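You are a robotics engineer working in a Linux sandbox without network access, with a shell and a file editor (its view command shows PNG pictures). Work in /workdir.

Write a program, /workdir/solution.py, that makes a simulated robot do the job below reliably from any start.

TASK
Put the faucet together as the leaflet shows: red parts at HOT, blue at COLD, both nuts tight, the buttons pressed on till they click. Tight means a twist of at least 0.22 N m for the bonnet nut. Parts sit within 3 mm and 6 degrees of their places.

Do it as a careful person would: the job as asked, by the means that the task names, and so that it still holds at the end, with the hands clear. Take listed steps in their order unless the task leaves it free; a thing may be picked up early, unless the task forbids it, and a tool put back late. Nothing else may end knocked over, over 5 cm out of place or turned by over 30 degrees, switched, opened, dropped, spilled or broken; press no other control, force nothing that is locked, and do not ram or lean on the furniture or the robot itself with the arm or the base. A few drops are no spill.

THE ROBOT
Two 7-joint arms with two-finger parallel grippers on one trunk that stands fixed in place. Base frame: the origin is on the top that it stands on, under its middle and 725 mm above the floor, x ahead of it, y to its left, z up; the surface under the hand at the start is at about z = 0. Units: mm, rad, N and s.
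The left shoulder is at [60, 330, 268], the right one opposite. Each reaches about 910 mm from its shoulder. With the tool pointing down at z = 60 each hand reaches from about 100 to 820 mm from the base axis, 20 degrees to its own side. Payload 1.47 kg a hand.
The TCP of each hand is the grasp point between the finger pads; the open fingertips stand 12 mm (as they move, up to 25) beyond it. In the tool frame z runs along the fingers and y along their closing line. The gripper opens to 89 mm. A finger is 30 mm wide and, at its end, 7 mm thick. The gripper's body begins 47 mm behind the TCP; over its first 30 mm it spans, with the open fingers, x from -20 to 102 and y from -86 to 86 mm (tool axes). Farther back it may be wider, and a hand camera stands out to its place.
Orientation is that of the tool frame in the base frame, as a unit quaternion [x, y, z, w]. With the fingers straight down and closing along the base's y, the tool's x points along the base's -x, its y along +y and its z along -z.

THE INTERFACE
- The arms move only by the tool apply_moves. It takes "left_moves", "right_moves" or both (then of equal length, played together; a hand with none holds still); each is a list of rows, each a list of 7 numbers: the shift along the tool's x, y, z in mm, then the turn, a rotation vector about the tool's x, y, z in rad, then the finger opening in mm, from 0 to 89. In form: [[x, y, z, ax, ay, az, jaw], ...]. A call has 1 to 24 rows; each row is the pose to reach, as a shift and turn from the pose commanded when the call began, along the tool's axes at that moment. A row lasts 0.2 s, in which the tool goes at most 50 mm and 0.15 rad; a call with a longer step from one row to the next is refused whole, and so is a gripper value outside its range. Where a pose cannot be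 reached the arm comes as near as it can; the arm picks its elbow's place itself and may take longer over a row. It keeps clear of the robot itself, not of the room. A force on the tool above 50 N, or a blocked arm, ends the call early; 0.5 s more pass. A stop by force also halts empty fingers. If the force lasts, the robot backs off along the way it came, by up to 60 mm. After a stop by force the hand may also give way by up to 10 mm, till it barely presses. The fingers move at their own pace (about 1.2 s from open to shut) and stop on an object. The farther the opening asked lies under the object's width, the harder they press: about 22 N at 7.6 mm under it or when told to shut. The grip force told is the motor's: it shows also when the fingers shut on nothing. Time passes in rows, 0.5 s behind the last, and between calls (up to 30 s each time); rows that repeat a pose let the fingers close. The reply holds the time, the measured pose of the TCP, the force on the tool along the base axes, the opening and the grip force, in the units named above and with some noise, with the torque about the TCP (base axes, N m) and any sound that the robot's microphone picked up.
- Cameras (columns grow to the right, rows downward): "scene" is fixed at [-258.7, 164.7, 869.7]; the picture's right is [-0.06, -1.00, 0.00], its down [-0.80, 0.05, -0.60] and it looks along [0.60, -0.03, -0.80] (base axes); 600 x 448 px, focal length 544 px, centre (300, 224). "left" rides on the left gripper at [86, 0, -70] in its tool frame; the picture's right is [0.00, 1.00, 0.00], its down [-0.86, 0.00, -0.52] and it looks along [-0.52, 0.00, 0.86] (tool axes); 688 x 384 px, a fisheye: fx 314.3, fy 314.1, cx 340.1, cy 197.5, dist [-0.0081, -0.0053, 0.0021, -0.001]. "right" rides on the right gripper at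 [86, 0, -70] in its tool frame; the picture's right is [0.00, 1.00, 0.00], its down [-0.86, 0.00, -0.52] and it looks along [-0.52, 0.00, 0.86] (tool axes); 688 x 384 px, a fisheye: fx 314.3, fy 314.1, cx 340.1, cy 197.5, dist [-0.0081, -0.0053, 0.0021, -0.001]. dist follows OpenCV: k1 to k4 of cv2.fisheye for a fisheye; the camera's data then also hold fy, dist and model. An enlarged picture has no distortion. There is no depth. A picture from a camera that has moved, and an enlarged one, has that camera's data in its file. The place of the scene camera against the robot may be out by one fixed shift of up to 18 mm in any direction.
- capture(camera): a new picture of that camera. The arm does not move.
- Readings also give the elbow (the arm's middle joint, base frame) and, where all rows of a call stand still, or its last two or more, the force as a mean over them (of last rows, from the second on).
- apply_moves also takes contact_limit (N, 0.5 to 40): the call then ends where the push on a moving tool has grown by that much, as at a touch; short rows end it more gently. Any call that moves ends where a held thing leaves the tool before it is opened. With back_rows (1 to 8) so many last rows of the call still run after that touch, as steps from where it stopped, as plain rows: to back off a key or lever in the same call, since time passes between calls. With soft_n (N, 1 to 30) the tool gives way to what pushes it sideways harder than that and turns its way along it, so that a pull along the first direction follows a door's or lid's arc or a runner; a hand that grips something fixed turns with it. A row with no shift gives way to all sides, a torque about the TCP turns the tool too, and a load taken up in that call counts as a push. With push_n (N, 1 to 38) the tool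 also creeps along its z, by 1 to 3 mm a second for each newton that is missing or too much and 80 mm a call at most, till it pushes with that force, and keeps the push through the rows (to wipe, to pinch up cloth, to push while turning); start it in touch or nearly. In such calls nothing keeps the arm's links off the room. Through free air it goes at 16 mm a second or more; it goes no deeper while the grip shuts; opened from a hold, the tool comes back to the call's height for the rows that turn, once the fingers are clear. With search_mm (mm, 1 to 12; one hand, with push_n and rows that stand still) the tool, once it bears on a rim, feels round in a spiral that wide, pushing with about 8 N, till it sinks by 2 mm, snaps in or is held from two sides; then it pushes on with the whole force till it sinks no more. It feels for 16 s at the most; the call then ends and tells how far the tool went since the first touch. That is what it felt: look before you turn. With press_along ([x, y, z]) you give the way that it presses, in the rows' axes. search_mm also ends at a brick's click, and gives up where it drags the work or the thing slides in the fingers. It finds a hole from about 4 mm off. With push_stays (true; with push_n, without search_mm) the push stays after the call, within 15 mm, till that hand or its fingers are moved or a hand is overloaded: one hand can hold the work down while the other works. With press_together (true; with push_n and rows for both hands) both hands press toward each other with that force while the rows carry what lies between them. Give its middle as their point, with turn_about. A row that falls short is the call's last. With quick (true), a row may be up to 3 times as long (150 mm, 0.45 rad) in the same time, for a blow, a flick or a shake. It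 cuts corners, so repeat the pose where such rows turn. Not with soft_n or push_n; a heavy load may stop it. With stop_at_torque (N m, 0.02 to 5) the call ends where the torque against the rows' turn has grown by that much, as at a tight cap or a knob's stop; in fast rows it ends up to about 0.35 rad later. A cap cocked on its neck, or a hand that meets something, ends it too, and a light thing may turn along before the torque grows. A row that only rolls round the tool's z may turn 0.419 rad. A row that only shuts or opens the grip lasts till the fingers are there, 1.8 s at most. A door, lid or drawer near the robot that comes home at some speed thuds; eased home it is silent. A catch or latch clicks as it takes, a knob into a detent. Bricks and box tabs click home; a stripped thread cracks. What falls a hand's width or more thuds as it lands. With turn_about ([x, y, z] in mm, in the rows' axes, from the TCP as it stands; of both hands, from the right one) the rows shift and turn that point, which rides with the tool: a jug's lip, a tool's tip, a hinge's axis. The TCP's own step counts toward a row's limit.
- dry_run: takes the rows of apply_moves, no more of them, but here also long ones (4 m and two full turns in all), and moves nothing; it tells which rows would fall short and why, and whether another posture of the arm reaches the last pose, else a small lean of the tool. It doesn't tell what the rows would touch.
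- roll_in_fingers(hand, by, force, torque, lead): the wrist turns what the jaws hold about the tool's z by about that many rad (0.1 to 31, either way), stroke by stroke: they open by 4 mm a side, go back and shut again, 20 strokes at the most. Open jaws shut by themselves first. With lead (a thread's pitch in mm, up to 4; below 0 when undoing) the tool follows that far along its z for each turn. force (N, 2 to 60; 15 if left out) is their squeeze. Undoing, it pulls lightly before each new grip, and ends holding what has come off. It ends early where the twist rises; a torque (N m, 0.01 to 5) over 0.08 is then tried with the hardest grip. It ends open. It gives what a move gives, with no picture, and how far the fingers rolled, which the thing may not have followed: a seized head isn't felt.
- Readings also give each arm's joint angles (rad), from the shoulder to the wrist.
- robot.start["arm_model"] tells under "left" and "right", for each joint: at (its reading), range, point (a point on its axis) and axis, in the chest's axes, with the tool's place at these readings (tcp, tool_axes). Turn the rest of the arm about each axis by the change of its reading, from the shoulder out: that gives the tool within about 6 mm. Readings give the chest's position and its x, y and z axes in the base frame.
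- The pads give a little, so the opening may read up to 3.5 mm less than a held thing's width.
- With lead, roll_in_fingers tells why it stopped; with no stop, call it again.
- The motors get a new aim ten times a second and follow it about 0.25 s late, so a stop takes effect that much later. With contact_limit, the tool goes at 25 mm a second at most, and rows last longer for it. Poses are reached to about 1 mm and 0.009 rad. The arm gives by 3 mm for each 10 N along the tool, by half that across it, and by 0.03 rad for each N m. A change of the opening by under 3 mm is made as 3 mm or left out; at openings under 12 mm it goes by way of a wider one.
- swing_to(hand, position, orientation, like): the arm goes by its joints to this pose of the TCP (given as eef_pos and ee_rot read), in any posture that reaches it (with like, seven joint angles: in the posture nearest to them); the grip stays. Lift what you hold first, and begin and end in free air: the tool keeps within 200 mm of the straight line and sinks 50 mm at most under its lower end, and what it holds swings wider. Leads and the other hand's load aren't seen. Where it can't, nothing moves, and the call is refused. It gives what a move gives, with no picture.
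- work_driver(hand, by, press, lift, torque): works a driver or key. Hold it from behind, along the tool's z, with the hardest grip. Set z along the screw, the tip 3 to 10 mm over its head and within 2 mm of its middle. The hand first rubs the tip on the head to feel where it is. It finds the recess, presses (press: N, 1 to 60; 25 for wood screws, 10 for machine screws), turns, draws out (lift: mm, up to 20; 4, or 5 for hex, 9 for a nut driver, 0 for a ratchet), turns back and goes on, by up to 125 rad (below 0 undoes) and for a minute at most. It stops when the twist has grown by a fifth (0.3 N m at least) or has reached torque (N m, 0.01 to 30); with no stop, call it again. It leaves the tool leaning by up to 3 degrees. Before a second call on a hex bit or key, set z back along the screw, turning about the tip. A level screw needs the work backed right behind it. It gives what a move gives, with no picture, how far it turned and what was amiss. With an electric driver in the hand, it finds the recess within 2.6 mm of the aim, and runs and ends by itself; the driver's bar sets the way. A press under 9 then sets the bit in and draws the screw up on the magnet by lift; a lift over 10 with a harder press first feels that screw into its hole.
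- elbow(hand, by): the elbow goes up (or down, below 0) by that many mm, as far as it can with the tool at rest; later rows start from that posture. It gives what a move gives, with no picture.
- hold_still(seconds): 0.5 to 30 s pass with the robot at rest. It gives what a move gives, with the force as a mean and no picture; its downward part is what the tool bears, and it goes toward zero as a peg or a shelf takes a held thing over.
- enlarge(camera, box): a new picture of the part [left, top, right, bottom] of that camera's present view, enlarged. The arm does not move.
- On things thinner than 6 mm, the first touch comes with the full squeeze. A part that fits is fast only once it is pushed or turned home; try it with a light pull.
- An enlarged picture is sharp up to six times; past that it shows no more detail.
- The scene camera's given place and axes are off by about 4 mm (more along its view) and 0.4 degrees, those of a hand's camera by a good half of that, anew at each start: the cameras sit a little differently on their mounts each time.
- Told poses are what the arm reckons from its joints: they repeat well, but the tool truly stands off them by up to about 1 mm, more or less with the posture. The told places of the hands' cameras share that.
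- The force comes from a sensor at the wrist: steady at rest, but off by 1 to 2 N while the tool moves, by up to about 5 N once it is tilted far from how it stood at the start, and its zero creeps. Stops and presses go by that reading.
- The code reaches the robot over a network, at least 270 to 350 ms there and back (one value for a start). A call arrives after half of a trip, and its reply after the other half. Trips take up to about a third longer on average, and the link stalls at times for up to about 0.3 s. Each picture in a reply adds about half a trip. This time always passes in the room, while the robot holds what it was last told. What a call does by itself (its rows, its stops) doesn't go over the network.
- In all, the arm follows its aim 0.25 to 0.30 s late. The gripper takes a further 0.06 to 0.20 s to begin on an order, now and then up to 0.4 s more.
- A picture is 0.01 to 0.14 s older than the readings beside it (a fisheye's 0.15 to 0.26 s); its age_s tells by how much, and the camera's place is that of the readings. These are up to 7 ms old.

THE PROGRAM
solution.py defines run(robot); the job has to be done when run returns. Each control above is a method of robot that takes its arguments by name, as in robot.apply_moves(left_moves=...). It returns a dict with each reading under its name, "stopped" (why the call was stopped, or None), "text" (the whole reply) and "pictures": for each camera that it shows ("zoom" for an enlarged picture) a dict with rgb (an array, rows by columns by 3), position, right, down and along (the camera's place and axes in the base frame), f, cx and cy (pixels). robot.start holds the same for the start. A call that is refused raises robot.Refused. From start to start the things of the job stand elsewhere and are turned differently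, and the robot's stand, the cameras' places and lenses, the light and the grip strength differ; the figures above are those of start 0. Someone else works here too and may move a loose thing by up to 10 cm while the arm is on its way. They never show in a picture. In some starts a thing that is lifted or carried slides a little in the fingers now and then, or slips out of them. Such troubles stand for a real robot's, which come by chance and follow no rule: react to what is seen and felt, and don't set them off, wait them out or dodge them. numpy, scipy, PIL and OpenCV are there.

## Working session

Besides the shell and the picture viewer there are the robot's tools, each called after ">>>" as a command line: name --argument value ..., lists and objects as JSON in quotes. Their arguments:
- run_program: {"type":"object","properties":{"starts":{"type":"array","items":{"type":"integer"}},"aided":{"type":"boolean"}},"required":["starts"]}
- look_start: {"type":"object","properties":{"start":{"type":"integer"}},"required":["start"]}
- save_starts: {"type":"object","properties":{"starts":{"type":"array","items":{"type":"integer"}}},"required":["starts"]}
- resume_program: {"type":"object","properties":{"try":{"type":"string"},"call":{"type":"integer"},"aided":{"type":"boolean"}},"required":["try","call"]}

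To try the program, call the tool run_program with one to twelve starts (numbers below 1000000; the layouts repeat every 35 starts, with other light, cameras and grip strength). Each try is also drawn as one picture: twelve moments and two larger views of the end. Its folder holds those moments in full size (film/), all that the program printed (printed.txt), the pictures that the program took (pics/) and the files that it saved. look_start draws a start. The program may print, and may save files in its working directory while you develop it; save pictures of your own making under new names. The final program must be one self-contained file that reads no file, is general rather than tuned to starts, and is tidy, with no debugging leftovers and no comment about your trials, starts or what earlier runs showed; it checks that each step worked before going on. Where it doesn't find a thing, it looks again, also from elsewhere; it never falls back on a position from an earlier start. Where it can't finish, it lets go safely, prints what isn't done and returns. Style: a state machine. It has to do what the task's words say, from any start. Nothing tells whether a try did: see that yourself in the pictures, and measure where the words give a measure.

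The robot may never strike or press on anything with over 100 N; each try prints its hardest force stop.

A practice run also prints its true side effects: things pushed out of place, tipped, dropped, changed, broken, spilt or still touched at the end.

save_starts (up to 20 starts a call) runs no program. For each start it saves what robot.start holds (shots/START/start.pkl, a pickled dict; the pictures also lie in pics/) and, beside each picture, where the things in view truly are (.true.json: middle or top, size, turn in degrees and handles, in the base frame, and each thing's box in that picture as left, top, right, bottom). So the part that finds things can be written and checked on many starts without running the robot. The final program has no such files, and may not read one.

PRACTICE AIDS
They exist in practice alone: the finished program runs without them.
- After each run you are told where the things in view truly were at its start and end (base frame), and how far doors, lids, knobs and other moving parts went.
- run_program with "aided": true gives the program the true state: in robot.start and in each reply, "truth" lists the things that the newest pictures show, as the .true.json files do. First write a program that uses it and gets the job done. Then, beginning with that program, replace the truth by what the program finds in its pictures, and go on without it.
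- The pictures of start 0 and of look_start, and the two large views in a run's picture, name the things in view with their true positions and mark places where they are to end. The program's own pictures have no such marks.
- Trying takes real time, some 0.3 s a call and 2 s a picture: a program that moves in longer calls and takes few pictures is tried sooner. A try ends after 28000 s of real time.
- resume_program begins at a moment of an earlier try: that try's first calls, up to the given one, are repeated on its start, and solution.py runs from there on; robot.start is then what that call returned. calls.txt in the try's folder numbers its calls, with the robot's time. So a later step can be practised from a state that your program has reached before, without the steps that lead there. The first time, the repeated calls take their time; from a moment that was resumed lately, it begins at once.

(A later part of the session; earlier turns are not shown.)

View /workdir/pics/z.png

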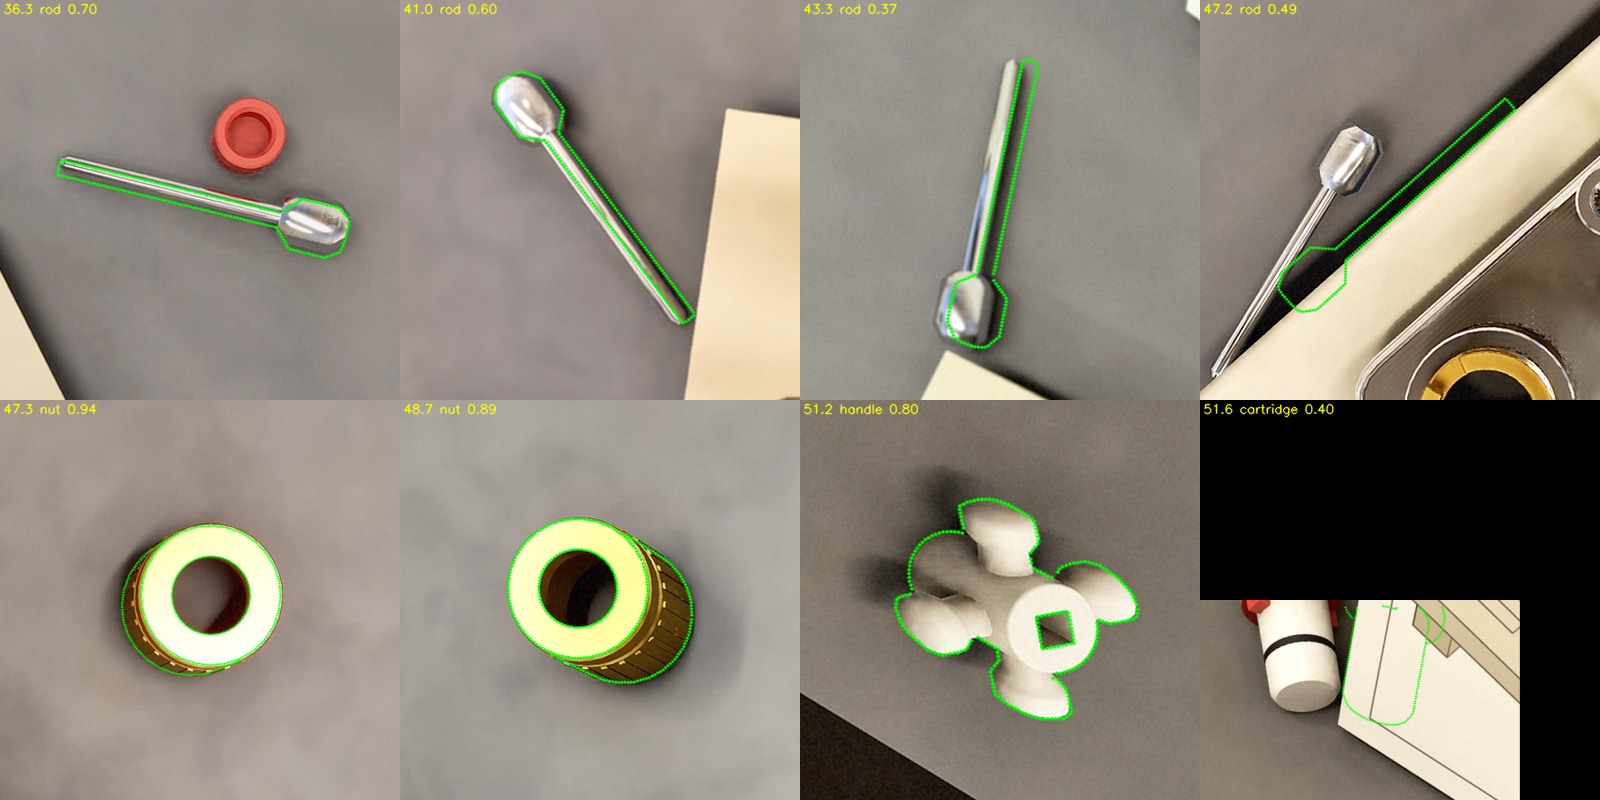

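```bash
cd /workdir/dev; wc -l p*.py; cat p1_geom.py p2_kin.py
```

```text
   202 p1_geom.py
    46 p2_kin.py
   153 p3_survey.py
   392 p4_parts.py
   103 p5_room.py
   173 p6_arm.py
   209 p7_bench.py
   361 p8_plan.py
   469 p9_job.py
  2108 total
import contextlib
import copy
import functools
import heapq
import itertools
import math

import cv2
import numpy as np
from scipy import ndimage
from scipy.optimize import least_squares
from scipy.spatial.transform import Rotation

# --------------------------------------------------------------------------
# Sizes of the things (mm). The faucet's frame lies between its seats, x along the spout.
# --------------------------------------------------------------------------

BOARD_TOP, BOARD_HALF, BOARD_MIDDLE = 40.0, (75.0, 115.0), (25.0, 0.0)
LABEL_AHEAD, LABEL_HALF = 52.0, (12.0, 26.0)
SEAT_OFFSET, SEAT_TOP, SEAT_BORE = 50.8, 80.2, 10.5
ROD_BEHIND, TUBE_TOP = -17.0, 92.0
THREAD_LEAD = 1.5
BLOCK_TOP, BLOCK_HALF, BLOCK_HOLE, BLOCK_ROD = 24.0, (70.0, 55.0), (40.0, -27.0), (0.0, 30.0)
LEAFLET_HALF, LEAFLET_TOP, LEAFLET_LEAN = (96.5, 210.0), 265.0, 134.0

# --------------------------------------------------------------------------
# Geometry (mm and rad; base frame unless told otherwise)
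# --------------------------------------------------------------------------

UP = np.array([0.0, 0.0, 1.0])
QUARTER = math.pi / 2


def wrap(angle, period=2 * math.pi):
    return (angle + period / 2) % period - period / 2


def turn(vector):
    """The rotation matrix of a rotation vector."""
    return cv2.Rodrigues(np.asarray(vector, float))[0]


def rotvec(matrix):
    return Rotation.from_matrix(matrix).as_rotvec()


def spin(angle):
    return turn([0.0, 0.0, angle])


def heading(angle):
    return np.array([math.cos(angle), math.sin(angle), 0.0])


def bearing(vector):
    return math.atan2(vector[1], vector[0])


def unit(vector):
    return vector / np.linalg.norm(vector, axis=-1, keepdims=True)


def at_height(point, z):
    return np.array([point[0], point[1], z], float)


def apart(a, b):
    """The level distance between two points."""
    return math.hypot(a[0] - b[0], a[1] - b[1])


def pointing_down(yaw, pitch=0.0):
    """Tool axes with the camera's side toward yaw; pitch swings the tips that way."""
    return spin(yaw) @ np.diag([1.0, -1.0, -1.0]) @ turn([0.0, pitch, 0.0])


def yaw_of(axes):
    return bearing(axes[:, 1]) + QUARTER


def circle(radius, z, angles):
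    angles = np.asarray(angles, float)
    return np.column_stack([radius * np.cos(angles), radius * np.sin(angles),
                            np.full(len(angles), float(z))])


def around(count):
    return np.arange(count) * 2 * math.pi / count


class Pose:
    """A place and a set of axes (the columns of a matrix)."""

    def __init__(self, origin, axes):
        self.origin, self.axes = np.array(origin, float), np.array(axes, float)

    def world(self, points):
        return self.origin + np.asarray(points, float) @ self.axes.T

    def local(self, points):
        return (np.asarray(points, float) - self.origin) @ self.axes

    def carrying(self, inner):
        return Pose(self.world(inner.origin), self.axes @ inner.axes)

    def inverse(self):
        return Pose(-self.origin @ self.axes, self.axes.T)

    def moved(self, shift):
        return Pose(self.origin + shift, self.axes)

    def turned(self, vector, about):
        rotation = turn(vector)
        return Pose(about + rotation @ (self.origin - about), rotation @ self.axes)

    def tilt(self):
        return math.acos(np.clip(self.axes[2, 2], -1, 1))


class Frame(Pose):
    """The place and yaw of a thing that stands level."""

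    def __init__(self, origin, yaw):
        super().__init__(origin, spin(yaw))
        self.yaw = float(yaw)

    def local_grid(self):
        x, y = np.meshgrid(GRID_X - self.origin[0], GRID_Y - self.origin[1], indexing="ij")
        return x * self.axes[0, 0] + y * self.axes[1, 0], x * self.axes[0, 1] + y * self.axes[1, 1]


class View:
    """A picture with its camera's pose and lens."""

    def __init__(self, picture, position=None, axes=None):
        self.rgb = np.asarray(picture["rgb"])
        self.position = np.array(picture["position"] if position is None else position, float)
        self.axes = camera_axes(picture) if axes is None else axes
        self.focal = np.array([picture["f"], picture.get("fy", picture["f"])], float)
        self.centre = np.array([picture["cx"], picture["cy"]], float) - 0.5
        self.bend = picture["dist"] if picture.get("model") == "fisheye" else None
        self.size = np.array(self.rgb.shape[1::-1])

    def reduced(self, factor):
        small = copy.copy(self)
        small.size = self.size // factor
        small.rgb = cv2.resize(self.rgb, tuple(small.size.tolist()), interpolation=cv2.INTER_AREA)
        small.focal, small.centre = self.focal / factor, (self.centre + 0.5) / factor - 0.5
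        return small

    def _stretch(self, angle):
        return 1 + sum(k * angle ** (2 * i + 2) for i, k in enumerate(self.bend))

    def project(self, points):
        local = (np.asarray(points, float) - self.position) @ self.axes
        side, depth = local[..., :2], local[..., 2:]
        if self.bend is None:
            return self.centre + self.focal * side / np.maximum(depth, 1e-3)
        radius = np.linalg.norm(side, axis=-1, keepdims=True) + 1e-9
        angle = np.arctan2(radius, depth)
        return self.centre + self.focal * side / radius * angle * self._stretch(np.minimum(angle, 1.4))

    def rays(self, pixels):
        side = (np.asarray(pixels, float) - self.centre) / self.focal
        if self.bend is None:
            depth = np.ones(side.shape[:-1] + (1,))
        else:
            radius = np.linalg.norm(side, axis=-1, keepdims=True) + 1e-9
            angle = radius
            for _ in range(4):
                angle = radius / self._stretch(angle)
            side, depth = side / radius * np.sin(angle), np.cos(angle)
        return unit(np.concatenate([side, depth], -1)) @ self.axes.T

    def on_level(self, pixels, z):
        """Where the rays of these pixels meet the level plane at height z."""
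        rays = self.rays(pixels)
        return self.position + rays * (z - self.position[2]) / np.minimum(rays[..., 2:], -0.02)

    def shows(self, pixels, margin=0.0):
        return np.all((pixels >= margin) & (pixels <= self.size - 1 - margin), axis=-1)

    def scale(self, point):
        """Pixels to the mm at a point."""
        offset = np.asarray(point, float) - self.position
        return self.focal[0] / (offset @ self.axes[:, 2] if self.bend is None else np.linalg.norm(offset))


def camera_axes(picture):
    axes = np.column_stack([picture[key] for key in ("right", "down", "along")])
    return Rotation.from_matrix(axes).as_matrix()


def sample(image, pixels):
    """The image's values at pixel positions of any shape."""
    flat = np.asarray(pixels, np.float32).reshape(-1, 2)
    count = len(flat)
    flat = np.resize(flat, (count // 1024 + 1, 1024, 2))
    values = cv2.remap(image, flat, None, cv2.INTER_LINEAR, borderMode=cv2.BORDER_REPLICATE)
    return values.reshape((-1,) + image.shape[2:])[:count].reshape(np.shape(pixels)[:-1] + image.shape[2:])


class Chain:
    """An arm's kinematics, for judging reach and posture."""

    def __init__(self, model, chest, shoulder_sign):
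        self.zero = np.array(model["at"], float)
        self.limits = np.array(model["range"], float)
        self.points = np.array(model["point"], float) + chest
        self.axes = unit(np.array(model["axis"], float))
        self.tcp = np.array(model["tcp"], float) + chest
        self.tool = Rotation.from_matrix(np.array(model["tool_axes"], float).T).as_matrix()
        self.shoulder = self.points[0]
        self.sign = shoulder_sign

    def forward(self, joints):
        """The joints' points and axes, the TCP and the tool's axes."""
        rotation, shift = np.eye(3), np.zeros(3)
        points, axes = np.empty((7, 3)), np.empty((7, 3))
        for i in range(7):
            points[i], axes[i] = rotation @ self.points[i] + shift, rotation @ self.axes[i]
            rotation = rotation @ turn(self.axes[i] * (joints[i] - self.zero[i]))
            shift = points[i] - rotation @ self.points[i]
        return points, axes, rotation @ self.tcp + shift, rotation @ self.tool

    def posture(self, position, tool, seed=None):
        """Elbow-up joint angles that reach the pose with some range to spare, or None."""
        if seed is None:
            outward = bearing(position - self.shoulder)
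            seed = [-self.sign * outward, 0.0, 0.0, 2.1, 0.0, 1.0,
                    self.sign * wrap(yaw_of(tool) - outward)]
        joints = np.array(seed, float)
        free = [0, 1, 3, 4, 5, 6]
        for _ in range(40):
            points, axes, tcp, now = self.forward(joints)
            error = np.concatenate([position - tcp, 200 * cv2.Rodrigues(tool @ now.T)[0].ravel()])
            if np.abs(error).max() < 0.3:
                break
            jacobian = np.hstack([np.cross(axes, tcp - points), 200 * axes])[free].T
            step = jacobian.T @ np.linalg.solve(jacobian @ jacobian.T + 25 * np.eye(6), error)
            joints[free] += step * min(1.0, 0.4 / np.abs(step).max())
        else:
            return None
        spare = np.minimum(joints - self.limits[:, 0], self.limits[:, 1] - joints)
        cramped = apart(points[5], self.shoulder) < 115
        return joints if spare.min() > 0.06 and spare[6] > 0.2 and joints[3] > 0.62 and not cramped else None
```

```bash
cd /workdir/dev; cat p3_survey.py
```

```text
# --------------------------------------------------------------------------
# Finding things in wide pictures
# --------------------------------------------------------------------------

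CELL = 4.0
GRID_X, GRID_Y = np.arange(-160.0, 1000.0, CELL), np.arange(-760.0, 760.0, CELL)


class Colours:
    """Masks of the job's colours in a view, judged against the grey of the table top."""

    def __init__(self, view, grey=None):
        self.view = view
        rgb = cv2.GaussianBlur(view.rgb.astype(np.float32), (0, 0), 0.6)
        self.grey = table_grey(rgb[::4, ::4]) if grey is None else grey
        tone = self.grey.mean()
        cast = (self.grey - tone) * np.minimum(1, rgb.mean(-1, keepdims=True) / tone)
        self.level = np.maximum(rgb - cast, 0) / tone
        self.hue, self.chroma, self.value = cv2.split(cv2.cvtColor(self.level, cv2.COLOR_RGB2HSV))
        hue, chroma, value = self.hue, self.chroma, self.value
        self.red = ((hue < 14) | (hue > 335)) & (chroma > 0.42) & (value > 0.4)
        self.blue = (hue > 200) & (hue < 250) & (chroma > 0.42) & (value > 0.4)
        self.brass = (hue > 20) & (hue < 70) & (value > 0.45) & (
            (chroma > 0.55) | ((chroma > 0.25) & (hue > 45) & (value > 2)))
        self.white = (chroma < 0.25) & (value > 1.55)
        self.wood = (hue > 20) & (hue < 60) & (chroma > 0.2) & (value > 1.3)
        self.light = value > 1.55
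        self.table = (chroma < 0.3) & (value < 1.55)
        self.seen = cv2.erode(cv2.dilate((value > 0.42).astype(np.uint8), np.ones((9, 9))), np.ones((17, 17))) > 0


def table_grey(rgb):
    pixels = rgb.reshape(-1, 3).astype(np.float32)
    top, low = pixels.max(1), pixels.min(1)
    plain = pixels[(low > 24) & (top < 150) & (top - low < 0.3 * top)]
    return np.median(plain, 0).astype(np.float32) if len(plain) > 50 else np.full(3, 85, np.float32)


def plan_view(looks, mask, z, blend=np.nanmean):
    """A map of the level z: in how many of the views a mask holds there; nan where none sees."""
    points = np.dstack([*np.meshgrid(GRID_X, GRID_Y, indexing="ij"), np.full((len(GRID_X), len(GRID_Y)), z)])
    layers = []
    for look in looks:
        pixels = look.view.project(points)
        layer = sample(mask(look).astype(np.float32), pixels)
        layer[~(look.view.shows(pixels) & (sample(look.seen.astype(np.uint8), pixels) > 0))] = np.nan
        layers.append(layer)
    layers = np.array(layers)
    unseen = np.isnan(layers).all(0)
    layers[:, unseen] = 0
    return np.where(unseen, np.nan, blend(layers, axis=0))


def best_placing(terms, yaws, extent, allowed=None):
    """The score, place and yaw at which a pattern suits the maps best.

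    Each term is (map, zone, weight); zone(x, y) tells which points of the thing's
    own frame belong to it."""
    steps = np.arange(-int(extent / CELL), int(extent / CELL) + 1) * CELL
    dx, dy = np.meshgrid(steps, steps, indexing="ij")
    maps = [np.nan_to_num(chart, nan=0.4).astype(np.float32) for chart, _, _ in terms]
    best = (-np.inf, None, None)
    for yaw in yaws:
        x, y = dx * math.cos(yaw) + dy * math.sin(yaw), dy * math.cos(yaw) - dx * math.sin(yaw)
        score = 0.0
        for chart, (_, zone, weight) in zip(maps, terms):
            kernel = zone(x, y).astype(np.float32)
            score = score + weight * cv2.filter2D(chart, -1, kernel / kernel.sum(), borderType=cv2.BORDER_CONSTANT)
        if allowed is not None:
            score = np.where(allowed, score, -np.inf)
        i, j = np.unravel_index(np.argmax(score), score.shape)
        if score[i, j] > best[0]:
            best = (float(score[i, j]), np.array([GRID_X[i], GRID_Y[j], 0.0]), yaw)
    return best


def find_placing(terms, yaws, extent, allowed=None):
    step = yaws[1] - yaws[0]
    _, _, yaw = best_placing(terms, yaws, extent, allowed)
    score, place, yaw = best_placing(terms, yaw + step * np.linspace(-0.75, 0.75, 7), extent, allowed)
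    return score, Frame(place, yaw)


def within(x, y, half, middle=(0.0, 0.0), grow=0.0):
    return (np.abs(x - middle[0]) < half[0] + grow) & (np.abs(y - middle[1]) < half[1] + grow)


def near(point, radius):
    return np.hypot(GRID_X[:, None] - point[0], GRID_Y[None, :] - point[1]) < radius


def find_faucet(looks):
    """The faucet's frame and the side (1 or -1, along its y) that is labelled HOT."""
    light = plan_view(looks, lambda c: c.light, BOARD_TOP)
    labels = {colour: plan_view(looks, mask, BOARD_TOP) for colour, mask in (
        ("red", lambda c: c.light & (c.level[..., 0] > 1.2 * c.level[..., 1]) & ((c.hue < 20) | (c.hue > 320))),
        ("blue", lambda c: c.level[..., 2] > 1.08 * c.level[..., 0]))}
    seats = plan_view(looks, lambda c: c.brass, SEAT_TOP)

    def board(x, y, grow):
        return within(x, y, BOARD_HALF, BOARD_MIDDLE, grow)

    score, frame = find_placing([
        (light, lambda x, y: board(x, y, 0) & ~board(x, y, -16), 1.0),
        (light, lambda x, y: board(x, y, 16) & ~board(x, y, 0), -1.0),
        (light, lambda x, y: board(x, y, 0), 0.5),
        (seats, lambda x, y: np.abs(np.hypot(x, np.abs(y) - SEAT_OFFSET) - 13) < 4, 0.5),
    ], around(45), 175)
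    if score < 1.0:
        return None
    evidence = 0.0
    for side in (1, -1):
        x, y = frame.local_grid()
        zone = within(x, y, LABEL_HALF, (LABEL_AHEAD, side * SEAT_OFFSET))
        evidence += side * np.nansum((labels["red"] - labels["blue"])[zone])
    return frame, 1 if evidence > 0 else -1


def find_block(looks, allowed):
    light = plan_view(looks, lambda c: c.light, BLOCK_TOP)
    wood = plan_view(looks, lambda c: c.wood, BLOCK_TOP, np.nanmax)

    def block(x, y, grow):
        return within(x, y, BLOCK_HALF, grow=grow)

    score, frame = find_placing([
        (wood, lambda x, y: block(x, y, 0), 0.3),
        (light, lambda x, y: block(x, y, 0), 0.5),
        (light, lambda x, y: block(x, y, 0) & ~block(x, y, -12), 0.5),
        (light, lambda x, y: block(x, y, 14) & ~block(x, y, 0), -1.0),
        (light, lambda x, y: np.hypot(np.abs(x) - BLOCK_HOLE[0], y - BLOCK_HOLE[1]) < 9, -0.3),
    ], around(45), 110, allowed)
    return frame if score > 0.6 else None


def find_leaflet(looks, faucet):
    """The frame of the leaflet's stand; its x points the way that the page faces."""
    light = plan_view(looks, lambda c: ~c.table, 0.0, np.nanmin)
    depth, half = LEAFLET_HALF

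    def front(x, y, grow):
        return within(x, y, (depth / 2, half), (depth / 2, 0), grow)

    x, y = faucet.local_grid()
    score, frame = find_placing([
        (light, lambda x, y: front(x, y, 0) & (x > depth - 20), 1.0),
        (light, lambda x, y: front(x, y, 16) & (x > depth) & (np.abs(y) < half), -1.0),
        (light, lambda x, y: front(x, y, 0) & (np.abs(y) > half - 24), 0.5),
        (light, lambda x, y: front(x, y, 24) & (np.abs(y) > half), -0.5),
    ], faucet.yaw + np.radians(np.arange(-48, 49, 6)), 270, (x < -100) & (np.hypot(x, y) < 520))
    return frame if score > 0.6 else None
```

```bash
cd /workdir/dev; cat p4_parts.py
```

```text
# --------------------------------------------------------------------------
# The parts' shapes. A part's frame has its origin in the middle of its foot and z along its axis.
# --------------------------------------------------------------------------

def lathe(*profile, sides=28):
    """Points of a convex body of revolution, from (radius, z) pairs."""
    return np.vstack([circle(radius, z, around(sides)) for radius, z in profile])


def cuboid(low, high):
    return np.array([[x, y, z] for x in (low[0], high[0]) for y in (low[1], high[1])
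                     for z in (low[2], high[2])], float)


def square(half, z):
    return circle(half * math.sqrt(2), z, around(4) + QUARTER / 2)


def handle_arms():
    level = turn([0.0, QUARTER, 0.0])
    pieces = (lathe((4.8, 9), (4.8, 17), sides=12), lathe((4.8, 17), (6.9, 21), (6.9, 25.2), (3.4, 28), sides=12))
    return [("white", (piece @ level.T + 15.0 * UP) @ spin(yaw).T) for yaw in around(4) for piece in pieces]


class Shape:
    """Convex pieces as (colour, points), and flat faces as (colour, points, 1 or -1 for the side that shows).

    Rests are the ways in which it can lie, as (tilt, turn about its own axis); period is the
    turn after which it looks the same, 0 if it is round."""

    def __init__(self, pieces, faces=(), rests=(), period=0.0):
        self.pieces, self.faces, self.period = pieces, faces, period
        self.rests = [(0.0, 0.0)] + [tuple(np.radians(rest)) for rest in rests]
        self.points = np.vstack([points for _, points in pieces])
        self.height = self.points[:, 2].max()
        self.radius = np.hypot(self.points[:, 0], self.points[:, 1]).max()
        self.middle = self.height / 2 * UP
        self.size = np.linalg.norm(self.points - self.middle, axis=1).max()
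        self.colours = {colour for colour, _ in pieces}

    def resting(self, axes, place):
        """Its pose with these axes and its middle over the place, on the level of that place."""
        offset = axes @ self.middle
        return Pose(place - at_height(offset, (self.points @ axes[2]).min()), axes)


ROD_PIECES = [("metal", lathe((2.1, 0), (2.1, 62), sides=12)),
              ("metal", lathe((2.1, 62), (6.8, 66.5), (6.9, 76.5), (4.6, 80)))]
SHAPES = {
    "cartridge": Shape(
        [("white", lathe((9.0, 0), (10.0, 1.5), (10.0, 20.5))),
         ("white", lathe((10.0, 20.5), (10.0, 24))),
         ("paint", cuboid((-2.5, 10, 20.5), (2.5, 13.7, 24))),
         ("paint", cuboid((-2.5, -13.7, 20.5), (2.5, -10, 24))),
         ("paint", lathe((13.9, 24), (13.9, 26.5))),
         ("paint", lathe((9.6, 26.5), (9.6, 38.5), (8.6, 39.5))),
         ("brass", np.vstack([square(4, 39.5), square(4, 66.5), square(3, 69)]))],
        [("brass", square(3, 69), 1)],
        [(102, 0), (102, 90), (81, 0), (81, 90)], math.pi),
    "nut": Shape(
        [("brass", lathe((19.3, 0), (19.2, 11.5), (19.0, 14.3)))],
        [("brass", lathe((18.7, 14.4)), 1), ("hole", lathe((10.5, 14.4)), 1),
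         ("brass", lathe((16.0, 0)), -1), ("hole", lathe((10.5, 12.3)), -1)],
        [(180, 0), (90, 0)]),
    "handle": Shape(
        [("white", lathe((12.0, 0), (11.9, 23.5), (11.3, 24)))] + handle_arms(),
        [("hole", square(4.3, 24), 1), ("hole", square(4.3, 0), -1)],
        [(180, 0), (48, 45), (101, 45), (90, 0)], QUARTER),
    "button": Shape(
        [("paint", lathe((9.4, 0), (9.3, 9.8), (7.3, 12.3)))],
        [("letter", lathe((5.5, 12.3)), 1)],
        [(180, 0), (90, 0)]),
    "rod": Shape(ROD_PIECES, rests=[(86, 0)]),
    "rod in sleeve": Shape([("brass", lathe((6.0, 19), (6.0, 35)))] + [("metal", lathe((2.1, 35), (2.1, 62)))] + ROD_PIECES[1:]),
}


# --------------------------------------------------------------------------
# Fitting a shape to an enlarged picture: coarsely by colours and edges, then finely by edges
# --------------------------------------------------------------------------

def fill_hull(canvas, pixels, value):
    hull = cv2.convexHull(np.round(np.clip(pixels, -2000, 4000) * 16).astype(np.int32))
    cv2.fillConvexPoly(canvas, hull, value, cv2.LINE_8, 4)


def render(shape, pose, view):
    """The pieces and faces that show, from far to near, and a picture of their numbers (from 1)."""
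    eye = pose.local(view.position)

    def depth(piece):
        middle = piece[1].mean(0)
        return round(abs(middle[2] - eye[2]), 1), np.linalg.norm(middle - eye)

    layers = sorted(shape.pieces, key=depth, reverse=True)
    layers += [(colour, points) for colour, points, side in shape.faces
               if side * unit(eye - points[0])[2] > (0.6 if side < 0 < points[0, 2] else 0)]
    canvas = np.zeros(view.rgb.shape[:2], np.uint8)
    for number, (_, points) in enumerate(layers, 1):
        fill_hull(canvas, view.project(pose.world(points)), number)
    return layers, canvas


def outline(shape, pose, view):
    """Points on the part's visible edges, with the edges' outward normals in the picture."""
    layers, canvas = render(shape, pose, view)
    names = np.array([""] + [colour for colour, _ in layers])
    spacing = max(3.0, 0.7 * view.scale(pose.origin))
    found, normals = [np.zeros((0, 3))], [np.zeros((0, 2))]
    for number, (colour, points) in enumerate(layers, 1):
        world = pose.world(points)
        pixels = view.project(world)
        corners = cv2.convexHull(pixels.astype(np.float32), returnPoints=False).ravel()
        ring = np.append(corners, corners[0])
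        length = np.append(0, np.cumsum(np.linalg.norm(np.diff(pixels[ring], axis=0), axis=1)))
        marks = np.arange(spacing / 2, min(length[-1], 4000), spacing)
        if colour == "letter" or not len(marks):
            continue
        side = np.searchsorted(length, marks) - 1
        share = ((marks - length[side]) / (length[side + 1] - length[side]))[:, None]
        spots = world[ring[side]] * (1 - share) + world[ring[side + 1]] * share
        outward = unit((pixels[ring[side + 1]] - pixels[ring[side]])[:, ::-1] * [1, -1])
        at = view.project(spots)
        inner, outer = (canvas[tuple(np.clip(np.round(at + step * outward), 0, view.size - 1).astype(int).T[::-1])]
                        for step in (-2, 2))
        shows = view.shows(at, 8) & (inner == number) & (outer < number)
        if number <= len(shape.pieces):
            shows &= names[outer] != colour
        found.append(spots[shows])
        normals.append(outward[shows])
    return np.vstack(found), np.vstack(normals)


def ramp(values, middle, width):
    return np.clip((values - middle) / width, -1, 1)


def evidence(view, paint, fingers, wood):
    """For each colour of the shapes, how much each pixel speaks for it (1) or against it (-1)."""
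    colours = Colours(view, table_grey(view.rgb[~fingers]))
    red, green, blue = cv2.split(colours.level)
    value = colours.value
    warmth = (red - blue) / (red + 0.15)
    glare = np.minimum(ramp(value, 2.4, 0.4), ramp(green - blue, 0.2 * value, 0.1))
    white = np.minimum(np.maximum(ramp(value, 1.3, 0.3), -0.6), -ramp(colours.chroma, 0.33, 0.1))
    brass = np.maximum(np.minimum(ramp(warmth, 0.42, 0.12), ramp(green - blue, 0.2 * (red - blue), 0.05)), glare)
    tint = (red - 1.3 * np.maximum(green, blue)) / (red + 0.15) if paint == "red" else (
        (blue - 0.5 * (red + green)) / (blue + 0.15) - 0.1)
    metal = 0.5 * ramp(np.abs(np.log(value + 0.05)), 0.3, 0.15)
    white, metal = (np.where(wood, np.minimum(chart, 0.25), chart) for chart in (white, metal))
    brass = np.where(wood, np.minimum(brass, np.maximum(ramp(colours.chroma, 0.55, 0.1), -0.3)), brass)
    maps = {"white": white, "brass": np.maximum(brass, -np.clip((value - 0.3) / 0.4, 0, 1)), "metal": metal,
            "paint": ramp(tint, 0.15, 0.1), "hole": -0.5 * np.maximum(white, brass), "letter": np.full_like(value, 0.3)}
    return {name: np.where(fingers & (value < 0.5), 0, chart).astype(np.float32) for name, chart in maps.items()}


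def grain(image):
    """The edges of a picture with several channels: two channels for their direction, and their strength."""
    x, y = (np.atleast_3d(cv2.Sobel(image, cv2.CV_32F, *order, scale=0.125)) for order in ((1, 0), (0, 1)))
    return np.dstack([(x * x - y * y).sum(2), (2 * x * y).sum(2)]), (x * x + y * y).sum(2)[..., None]


def freedom(shift=(0, 0, 0), rotation=(0, 0, 0)):
    return np.concatenate([shift, rotation])


class Match:
    """A shape's pose in a picture, with how well its edges, its colours and its surroundings agree."""

    def __init__(self, shape, pose, support, filled, alone):
        self.shape, self.pose, self.support, self.filled, self.alone = shape, pose, support, filled, alone
        self.score = support + 0.35 * filled + 0.25 * alone

    def credible(self):
        if "metal" in self.shape.colours:
            return self.support > 0.55 and self.filled > 0
        return self.support > 0.45 and self.filled > 0.2 and self.alone > 0.2

    def __str__(self):  #dev
        return "[%s tilt %.0f yaw %.1f sup %.2f fill %.2f alone %.2f]" % (self.pose.world(self.shape.middle).round(1), math.degrees(self.pose.tilt()), math.degrees(bearing(self.pose.axes[:, 0])), self.support, self.filled, self.alone)  #dev


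class Closeup:
    """An enlarged view in which to fit shapes.

    fingers, wood and known are masks of the fingers, of the board and block, and of things that are
    not sought; screens is the room whose solids may stand between the camera and a part."""

    def __init__(self, view, paint, fingers, wood, known, screens):
        self.view, self.small, self.fingers, self.screens = view, view.reduced(4), fingers, screens
        self.logs = np.log(cv2.GaussianBlur(view.rgb.astype(np.float32), (0, 0), 1.2) + 14)
        size = tuple(self.small.size.tolist())
        fingers, wood, known = (cv2.resize(mask.astype(np.uint8), size) > 0 for mask in (fingers, wood, known))
        direction, strength = grain(np.log(self.small.rgb.astype(np.float32) + 14))
        self.maps = evidence(self.small, paint, fingers, wood)
        self.maps["edges"] = cv2.GaussianBlur(direction / (strength + 0.004), (0, 0), 0.6)
        for chart in self.maps.values():
            chart[known] = np.minimum(chart[known], 0) * (chart.ndim == 2)

    def slide(self, shape, pose, normal, reach):
        """The best score and pose when the part slides by up to reach in the plane with that normal."""
        view, middle = self.small, pose.world(shape.middle)
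        layers, canvas = render(shape, pose, view)
        left, top, width, height = cv2.boundingRect(cv2.dilate(canvas, np.ones((5, 5))))
        if width == 0:
            return -np.inf, pose
        names = np.array([""] + [colour for colour, _ in layers])[canvas[top:top + height, left:left + width]]
        scale = view.scale(middle)
        patterns = {colour: (names == colour).astype(np.float32) / scale ** 2 for colour, _ in layers}
        direction, strength = grain(cv2.GaussianBlur(np.dstack([names == colour for colour in {"", *shape.colours}]).astype(np.float32), (0, 0), 0.7))
        patterns["edges"] = 4 * direction / np.sqrt(2 * strength + 1e-6) / scale
        pad, score = max(1, int(reach * scale)), 0.0
        for name, pattern in patterns.items():
            area = cv2.copyMakeBorder(self.maps[name], *[pad] * 4, cv2.BORDER_CONSTANT)
            area = area[top:top + height + 2 * pad, left:left + width + 2 * pad]
            score = score + cv2.matchTemplate(area, pattern.astype(np.float32), cv2.TM_CCORR)
        row, column = np.unravel_index(np.argmax(score), score.shape)
        ray = view.rays(view.project(middle) + [column - pad, row - pad])
        found = view.position + ray * ((middle - view.position) @ normal) / (ray @ normal)
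        return score[row, column], pose.moved(found - middle)

    def in_sight(self, points):
        """Which points neither the fingers nor the furniture hide."""
        sight = points[:, None] + unit(self.view.position - points)[:, None] * np.geomspace(5, 120, 12)[:, None]
        screened = self.screens.distances(sight.reshape(-1, 3)).reshape(len(points), 12).min(1) < -2
        return ~screened & (sample(self.fingers, self.view.project(points)) == 0)

    def refine(self, shape, pose, freedoms, visible=None):
        """The match at which the part's edges lie on the picture's.

        Each freedom is (shift, turn about the part's middle) of the size that is to be expected."""
        view, freedoms = self.view, np.array(freedoms, float)
        total, support = np.zeros(len(freedoms)), 0.0
        for reach in (2.0, 1.0, 0.8):
            points, normals = outline(shape, pose, view)
            shown = (visible or self.in_sight)(points)
            if shown.sum() < 20:
                return Match(shape, pose, 0.0, -1.0, -1.0)
            points, normals, middle = points[shown], normals[shown], pose.world(shape.middle)
            scale, pixels = view.scale(middle), view.project(points)
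            steps = np.arange(-reach - 0.2, reach + 0.21, 0.1)
            profile = sample(self.logs, pixels[:, None] + normals[:, None] * steps[:, None] * scale)
            slope = np.linalg.norm(profile[:, 4:] - profile[:, :-4], axis=2)
            peaks = np.where(slope >= ndimage.maximum_filter1d(slope, 5, axis=1), slope, 0)
            peaks[:, [0, -1]] = 0
            strength = np.clip(peaks - 0.06, 0, 0.5)
            nudged = [points + 0.01 * (free[:3] + np.cross(free[3:], points - middle)) for free in freedoms]
            motion = np.sum((view.project(nudged) - pixels) * normals, 2).T / (0.01 * scale)
            change = np.zeros(len(freedoms))
            for blur in np.geomspace(0.6 * reach, 0.25, 14):
                pull = strength * np.exp(-0.5 * ((steps[2:-2] - (motion @ change)[:, None]) / blur) ** 2)
                weight = pull.sum(1)
                target = pull @ steps[2:-2] / (weight + 1e-9)
                trust = weight / (weight + 0.08)
                change = np.linalg.solve(motion.T @ (motion * trust[:, None]) + np.eye(len(freedoms)),
                                         motion.T @ (trust * target) - total)
            total += change
            step = change @ freedoms
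            pose = pose.turned(step[3:], middle).moved(step[:3])
            support = np.sum(weight > 0.03) / max(len(points), 0.6 * len(shown))
        return Match(shape, pose, support, *self.colouring(shape, pose))

    def colouring(self, shape, pose):
        """How well the colours fill the part's outline, and whether they end there (both at most 1)."""
        layers, canvas = render(shape, pose, self.small)
        names = np.array([""] + [colour for colour, _ in layers])[canvas]
        inside = np.concatenate([self.maps[colour][names == colour] for colour in shape.colours])
        gap = cv2.distanceTransform((canvas == 0).astype(np.uint8), cv2.DIST_L2, 3) / self.small.scale(pose.origin)
        outside = np.max([self.maps[colour] for colour in shape.colours], 0)[(gap > 1.5) & (gap < 5)]
        if not len(inside) or not len(outside):
            return -1.0, -1.0
        return inside.sum() / (np.abs(inside).sum() + 0.1 * len(inside)), 1 - 2 * np.mean(outside > 0.3)

    def fit_resting(self, shape, place, rests, reach, former=None):
        """The best match of a part that rests near the place, on the level of that place."""
        starts = [] if former is None else [former, self.slide(shape, former, UP, reach)[1]]
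        for tilt, roll in rests:
            span = shape.period if math.sin(tilt) < 0.01 else 2 * math.pi
            lying = turn([0.0, tilt, 0.0]) @ spin(roll)
            trials = [self.slide(shape, shape.resting(spin(yaw) @ lying, place), UP, reach)
                      for yaw in np.arange(0, span + 1e-6, math.radians(12))[:-1 if span else 1]]
            pose = max(trials, key=lambda trial: trial[0])[1]
            trials = [self.slide(shape, pose.turned(change * UP, pose.world(shape.middle)), UP, 4)
                      for change in (np.radians([-8, -4, 0, 4, 8]) if span else [0.0])]
            starts.append(max(trials, key=lambda trial: trial[0])[1])
        shifts = [freedom((2, 0, 0)), freedom((0, 2, 0))]
        matches = [self.refine(shape, pose, [*shifts, freedom(rotation=0.2 * UP)]
                               if shape.period or math.sin(pose.tilt()) > 0.01 else shifts) for pose in starts]
        return max(matches, key=lambda match: match.score)

    def fit_leaning(self, shape, middle, reach):
        """The best match of a part that lies any way round near that middle."""
        rolls = np.arange(3) * QUARTER / 3 if shape.period == QUARTER else [0.0]
        trials = []
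        for tilt, roll in itertools.product(np.radians(np.arange(10, 180, 20)), rolls):
            for yaw in around(round(22 * math.sin(tilt))):
                axes = spin(yaw) @ turn([0.0, tilt, 0.0]) @ spin(roll)
                trials.append(self.slide(shape, Pose(middle - axes @ shape.middle, axes), UP, reach))
        depth = unit(middle - self.view.position)
        free = [*(freedom(2 * axis) for axis in np.eye(3)), freedom(10 * depth)]
        matches = []
        for _, pose in sorted(trials, key=lambda trial: -trial[0])[:8]:
            for _ in range(2):
                turns = [freedom(rotation=0.2 * axis) for axis in pose.axes.T[:3 if shape.period else 2]]
                matches.append(self.refine(shape, pose, free + turns))
                pose = matches[-1].pose
        return max(matches, key=lambda match: match.score)

    def fit_gripped(self, shape, tool, width, pose, freedoms=None):
        """The match of a part between the pads; unless told otherwise it may only be off across them."""
        across, closing, _ = tool.axes.T
        freedoms = [*(freedoms or [freedom(1.5 * across)]), freedom(0.6 * closing),
                    freedom(rotation=0.05 * (shape.period == QUARTER) * pose.axes[:, 2])]

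        def visible(points):
            between = np.abs(tool.local(points)[:, 1]) < width / 2 - 0.5
            return between | (sample(self.fingers, self.view.project(points)) == 0)

        return self.refine(shape, pose, freedoms, visible)

    def fit_carried(self, shape, tool, width, former, pivot):
        """The pose of a part that may have sagged, or slid any way, from its former pose between the pads."""
        across, closing, along = tool.axes.T
        steady = self.fit_gripped(shape, tool, width, former)
        drift = np.linalg.norm(steady.pose.origin - former.origin)
        note("steady", steady.support, (steady.pose.origin - former.origin) @ tool.axes)  #dev
        if steady.support > 0.75 and drift < 1.5:
            return steady.pose
        options = [(steady, 0.05 * max(0.0, drift - 1.5))]
        tilting = freedom(np.cross(0.1 * closing, former.world(shape.middle) - pivot), 0.1 * closing)
        starts = [former.turned(tilt * closing, pivot).moved(-depth * UP)
                  for tilt in np.radians(np.arange(-48, 49, 4)) for depth in np.arange(-3, 17, 1.5)]
        trials = [(self.slide(shape, start, along, 1)[0], start) for start in starts]
        for _, start in [(0, former), *sorted(trials, key=lambda trial: -trial[0])[:5]]:
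            options.append((self.fit_gripped(shape, tool, width, start, [freedom(3 * UP), tilting]), 0.04))
        trials = [self.slide(shape, start, along, 12) for start in starts[::3]]
        for _, start in sorted(trials, key=lambda trial: -trial[0])[:4]:
            free = [freedom(3 * across), freedom(3 * along), tilting]
            options.append((self.fit_gripped(shape, tool, width, start, free), 0.15))
        options = [(match.support + 0.1 * match.filled - doubt - 0.15 * np.linalg.norm(rotvec(match.pose.axes @ former.axes.T)), match)
                   for match, doubt in options if match.support > 0.55]
        for score, match in options: note("   option", score, match, (match.pose.world(former.local(pivot)) - pivot) @ tool.axes)  #dev
        return max(options, key=lambda option: option[0])[1].pose if options else former


def letter_h(right, up):
    return (np.abs(right) < 3.85) & (np.abs(up) < 4.4) & ((np.abs(right) > 1.95) | (np.abs(up) < 0.8))


def letter_c(right, up):
    ring = (np.hypot(right / 4.2, up / 4.5) < 1) & (np.hypot(right / 2.35, up / 3.0) > 1)
    return ring & (np.abs(up - 0.15) > 0.4 * right + 0.45 * np.sign(right))


def read_letter(view, top, paint):
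    """The yaw from which the letter on a button's top reads upright, or None if it shows no letter."""
    def disc(radius, step):
        x, y = np.meshgrid(*[np.arange(-radius, radius + step / 2, step)] * 2)
        return np.dstack([x, y, 0 * x])[np.hypot(x, y) <= radius]

    def standard(rows):
        return unit(rows - rows.mean(1, keepdims=True) + 1e-9)

    spots, yaws, letter = disc(6.0, 0.2), around(360), letter_h if paint == "red" else letter_c
    rgb = sample(view.rgb.astype(np.float32), view.project(top + disc(2.0, 0.2)[:, None] + spots))
    patterns = np.array([letter(spots @ heading(yaw + QUARTER), -spots @ heading(yaw)) for yaw in yaws], float)
    fits = (standard(rgb.min(-1) / (rgb.max(-1) + 8)) @ standard(patterns).T).max(0)
    note("letter", paint, fits.max(), np.degrees(yaws[np.argmax(fits)]))  #dev
    return yaws[np.argmax(fits)] if fits.max() > 0.6 else None


def find_bore(view, guess, yaw):
    """The middle of a seat's dark opening near the guess, or None."""
    rgb = cv2.GaussianBlur(view.rgb.astype(np.float32), (0, 0), 1.0)
    glow = np.sqrt(np.maximum(rgb[..., 0] - 0.5 * rgb[..., 2], 0) + 6)
    angles = around(90)
    spokes = circle(1.0, 0.0, yaw + angles[np.abs(np.sin(angles)) > 0.4])
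    steps = np.arange(-11, 11.1, 0.5)
    middles = guess + np.dstack([*np.meshgrid(steps, steps), np.zeros((len(steps), len(steps)))]).reshape(-1, 3)
    inner, outer = (sample(glow, view.project(middles[:, None] + r * spokes)) for r in (SEAT_BORE - 1, SEAT_BORE + 1))
    middle = middles[np.argmax(np.minimum(outer - inner, 4).mean(1))]
    radii = SEAT_BORE + np.arange(-1.5, 1.51, 0.1)
    for _ in range(2):
        slope = np.gradient(sample(glow, view.project(middle + spokes[:, None] * radii[:, None])), axis=1)
        peak = np.maximum(slope - 0.6 * slope.max(1, keepdims=True), 0) + 1e-9
        edge = peak @ radii / peak.sum(1)
        fit = least_squares(lambda p: spokes[:, :2] @ p[:2] + p[2] - edge, [0, 0, SEAT_BORE], loss="cauchy", f_scale=0.1)
        middle = middle + [fit.x[0], fit.x[1], 0]
    note("bore", fit.x[2], np.mean(np.abs(fit.fun) < 0.3))  #dev
    return middle if np.mean(np.abs(fit.fun) < 0.3) > 0.55 and abs(fit.x[2] - SEAT_BORE) < 0.8 else None
```

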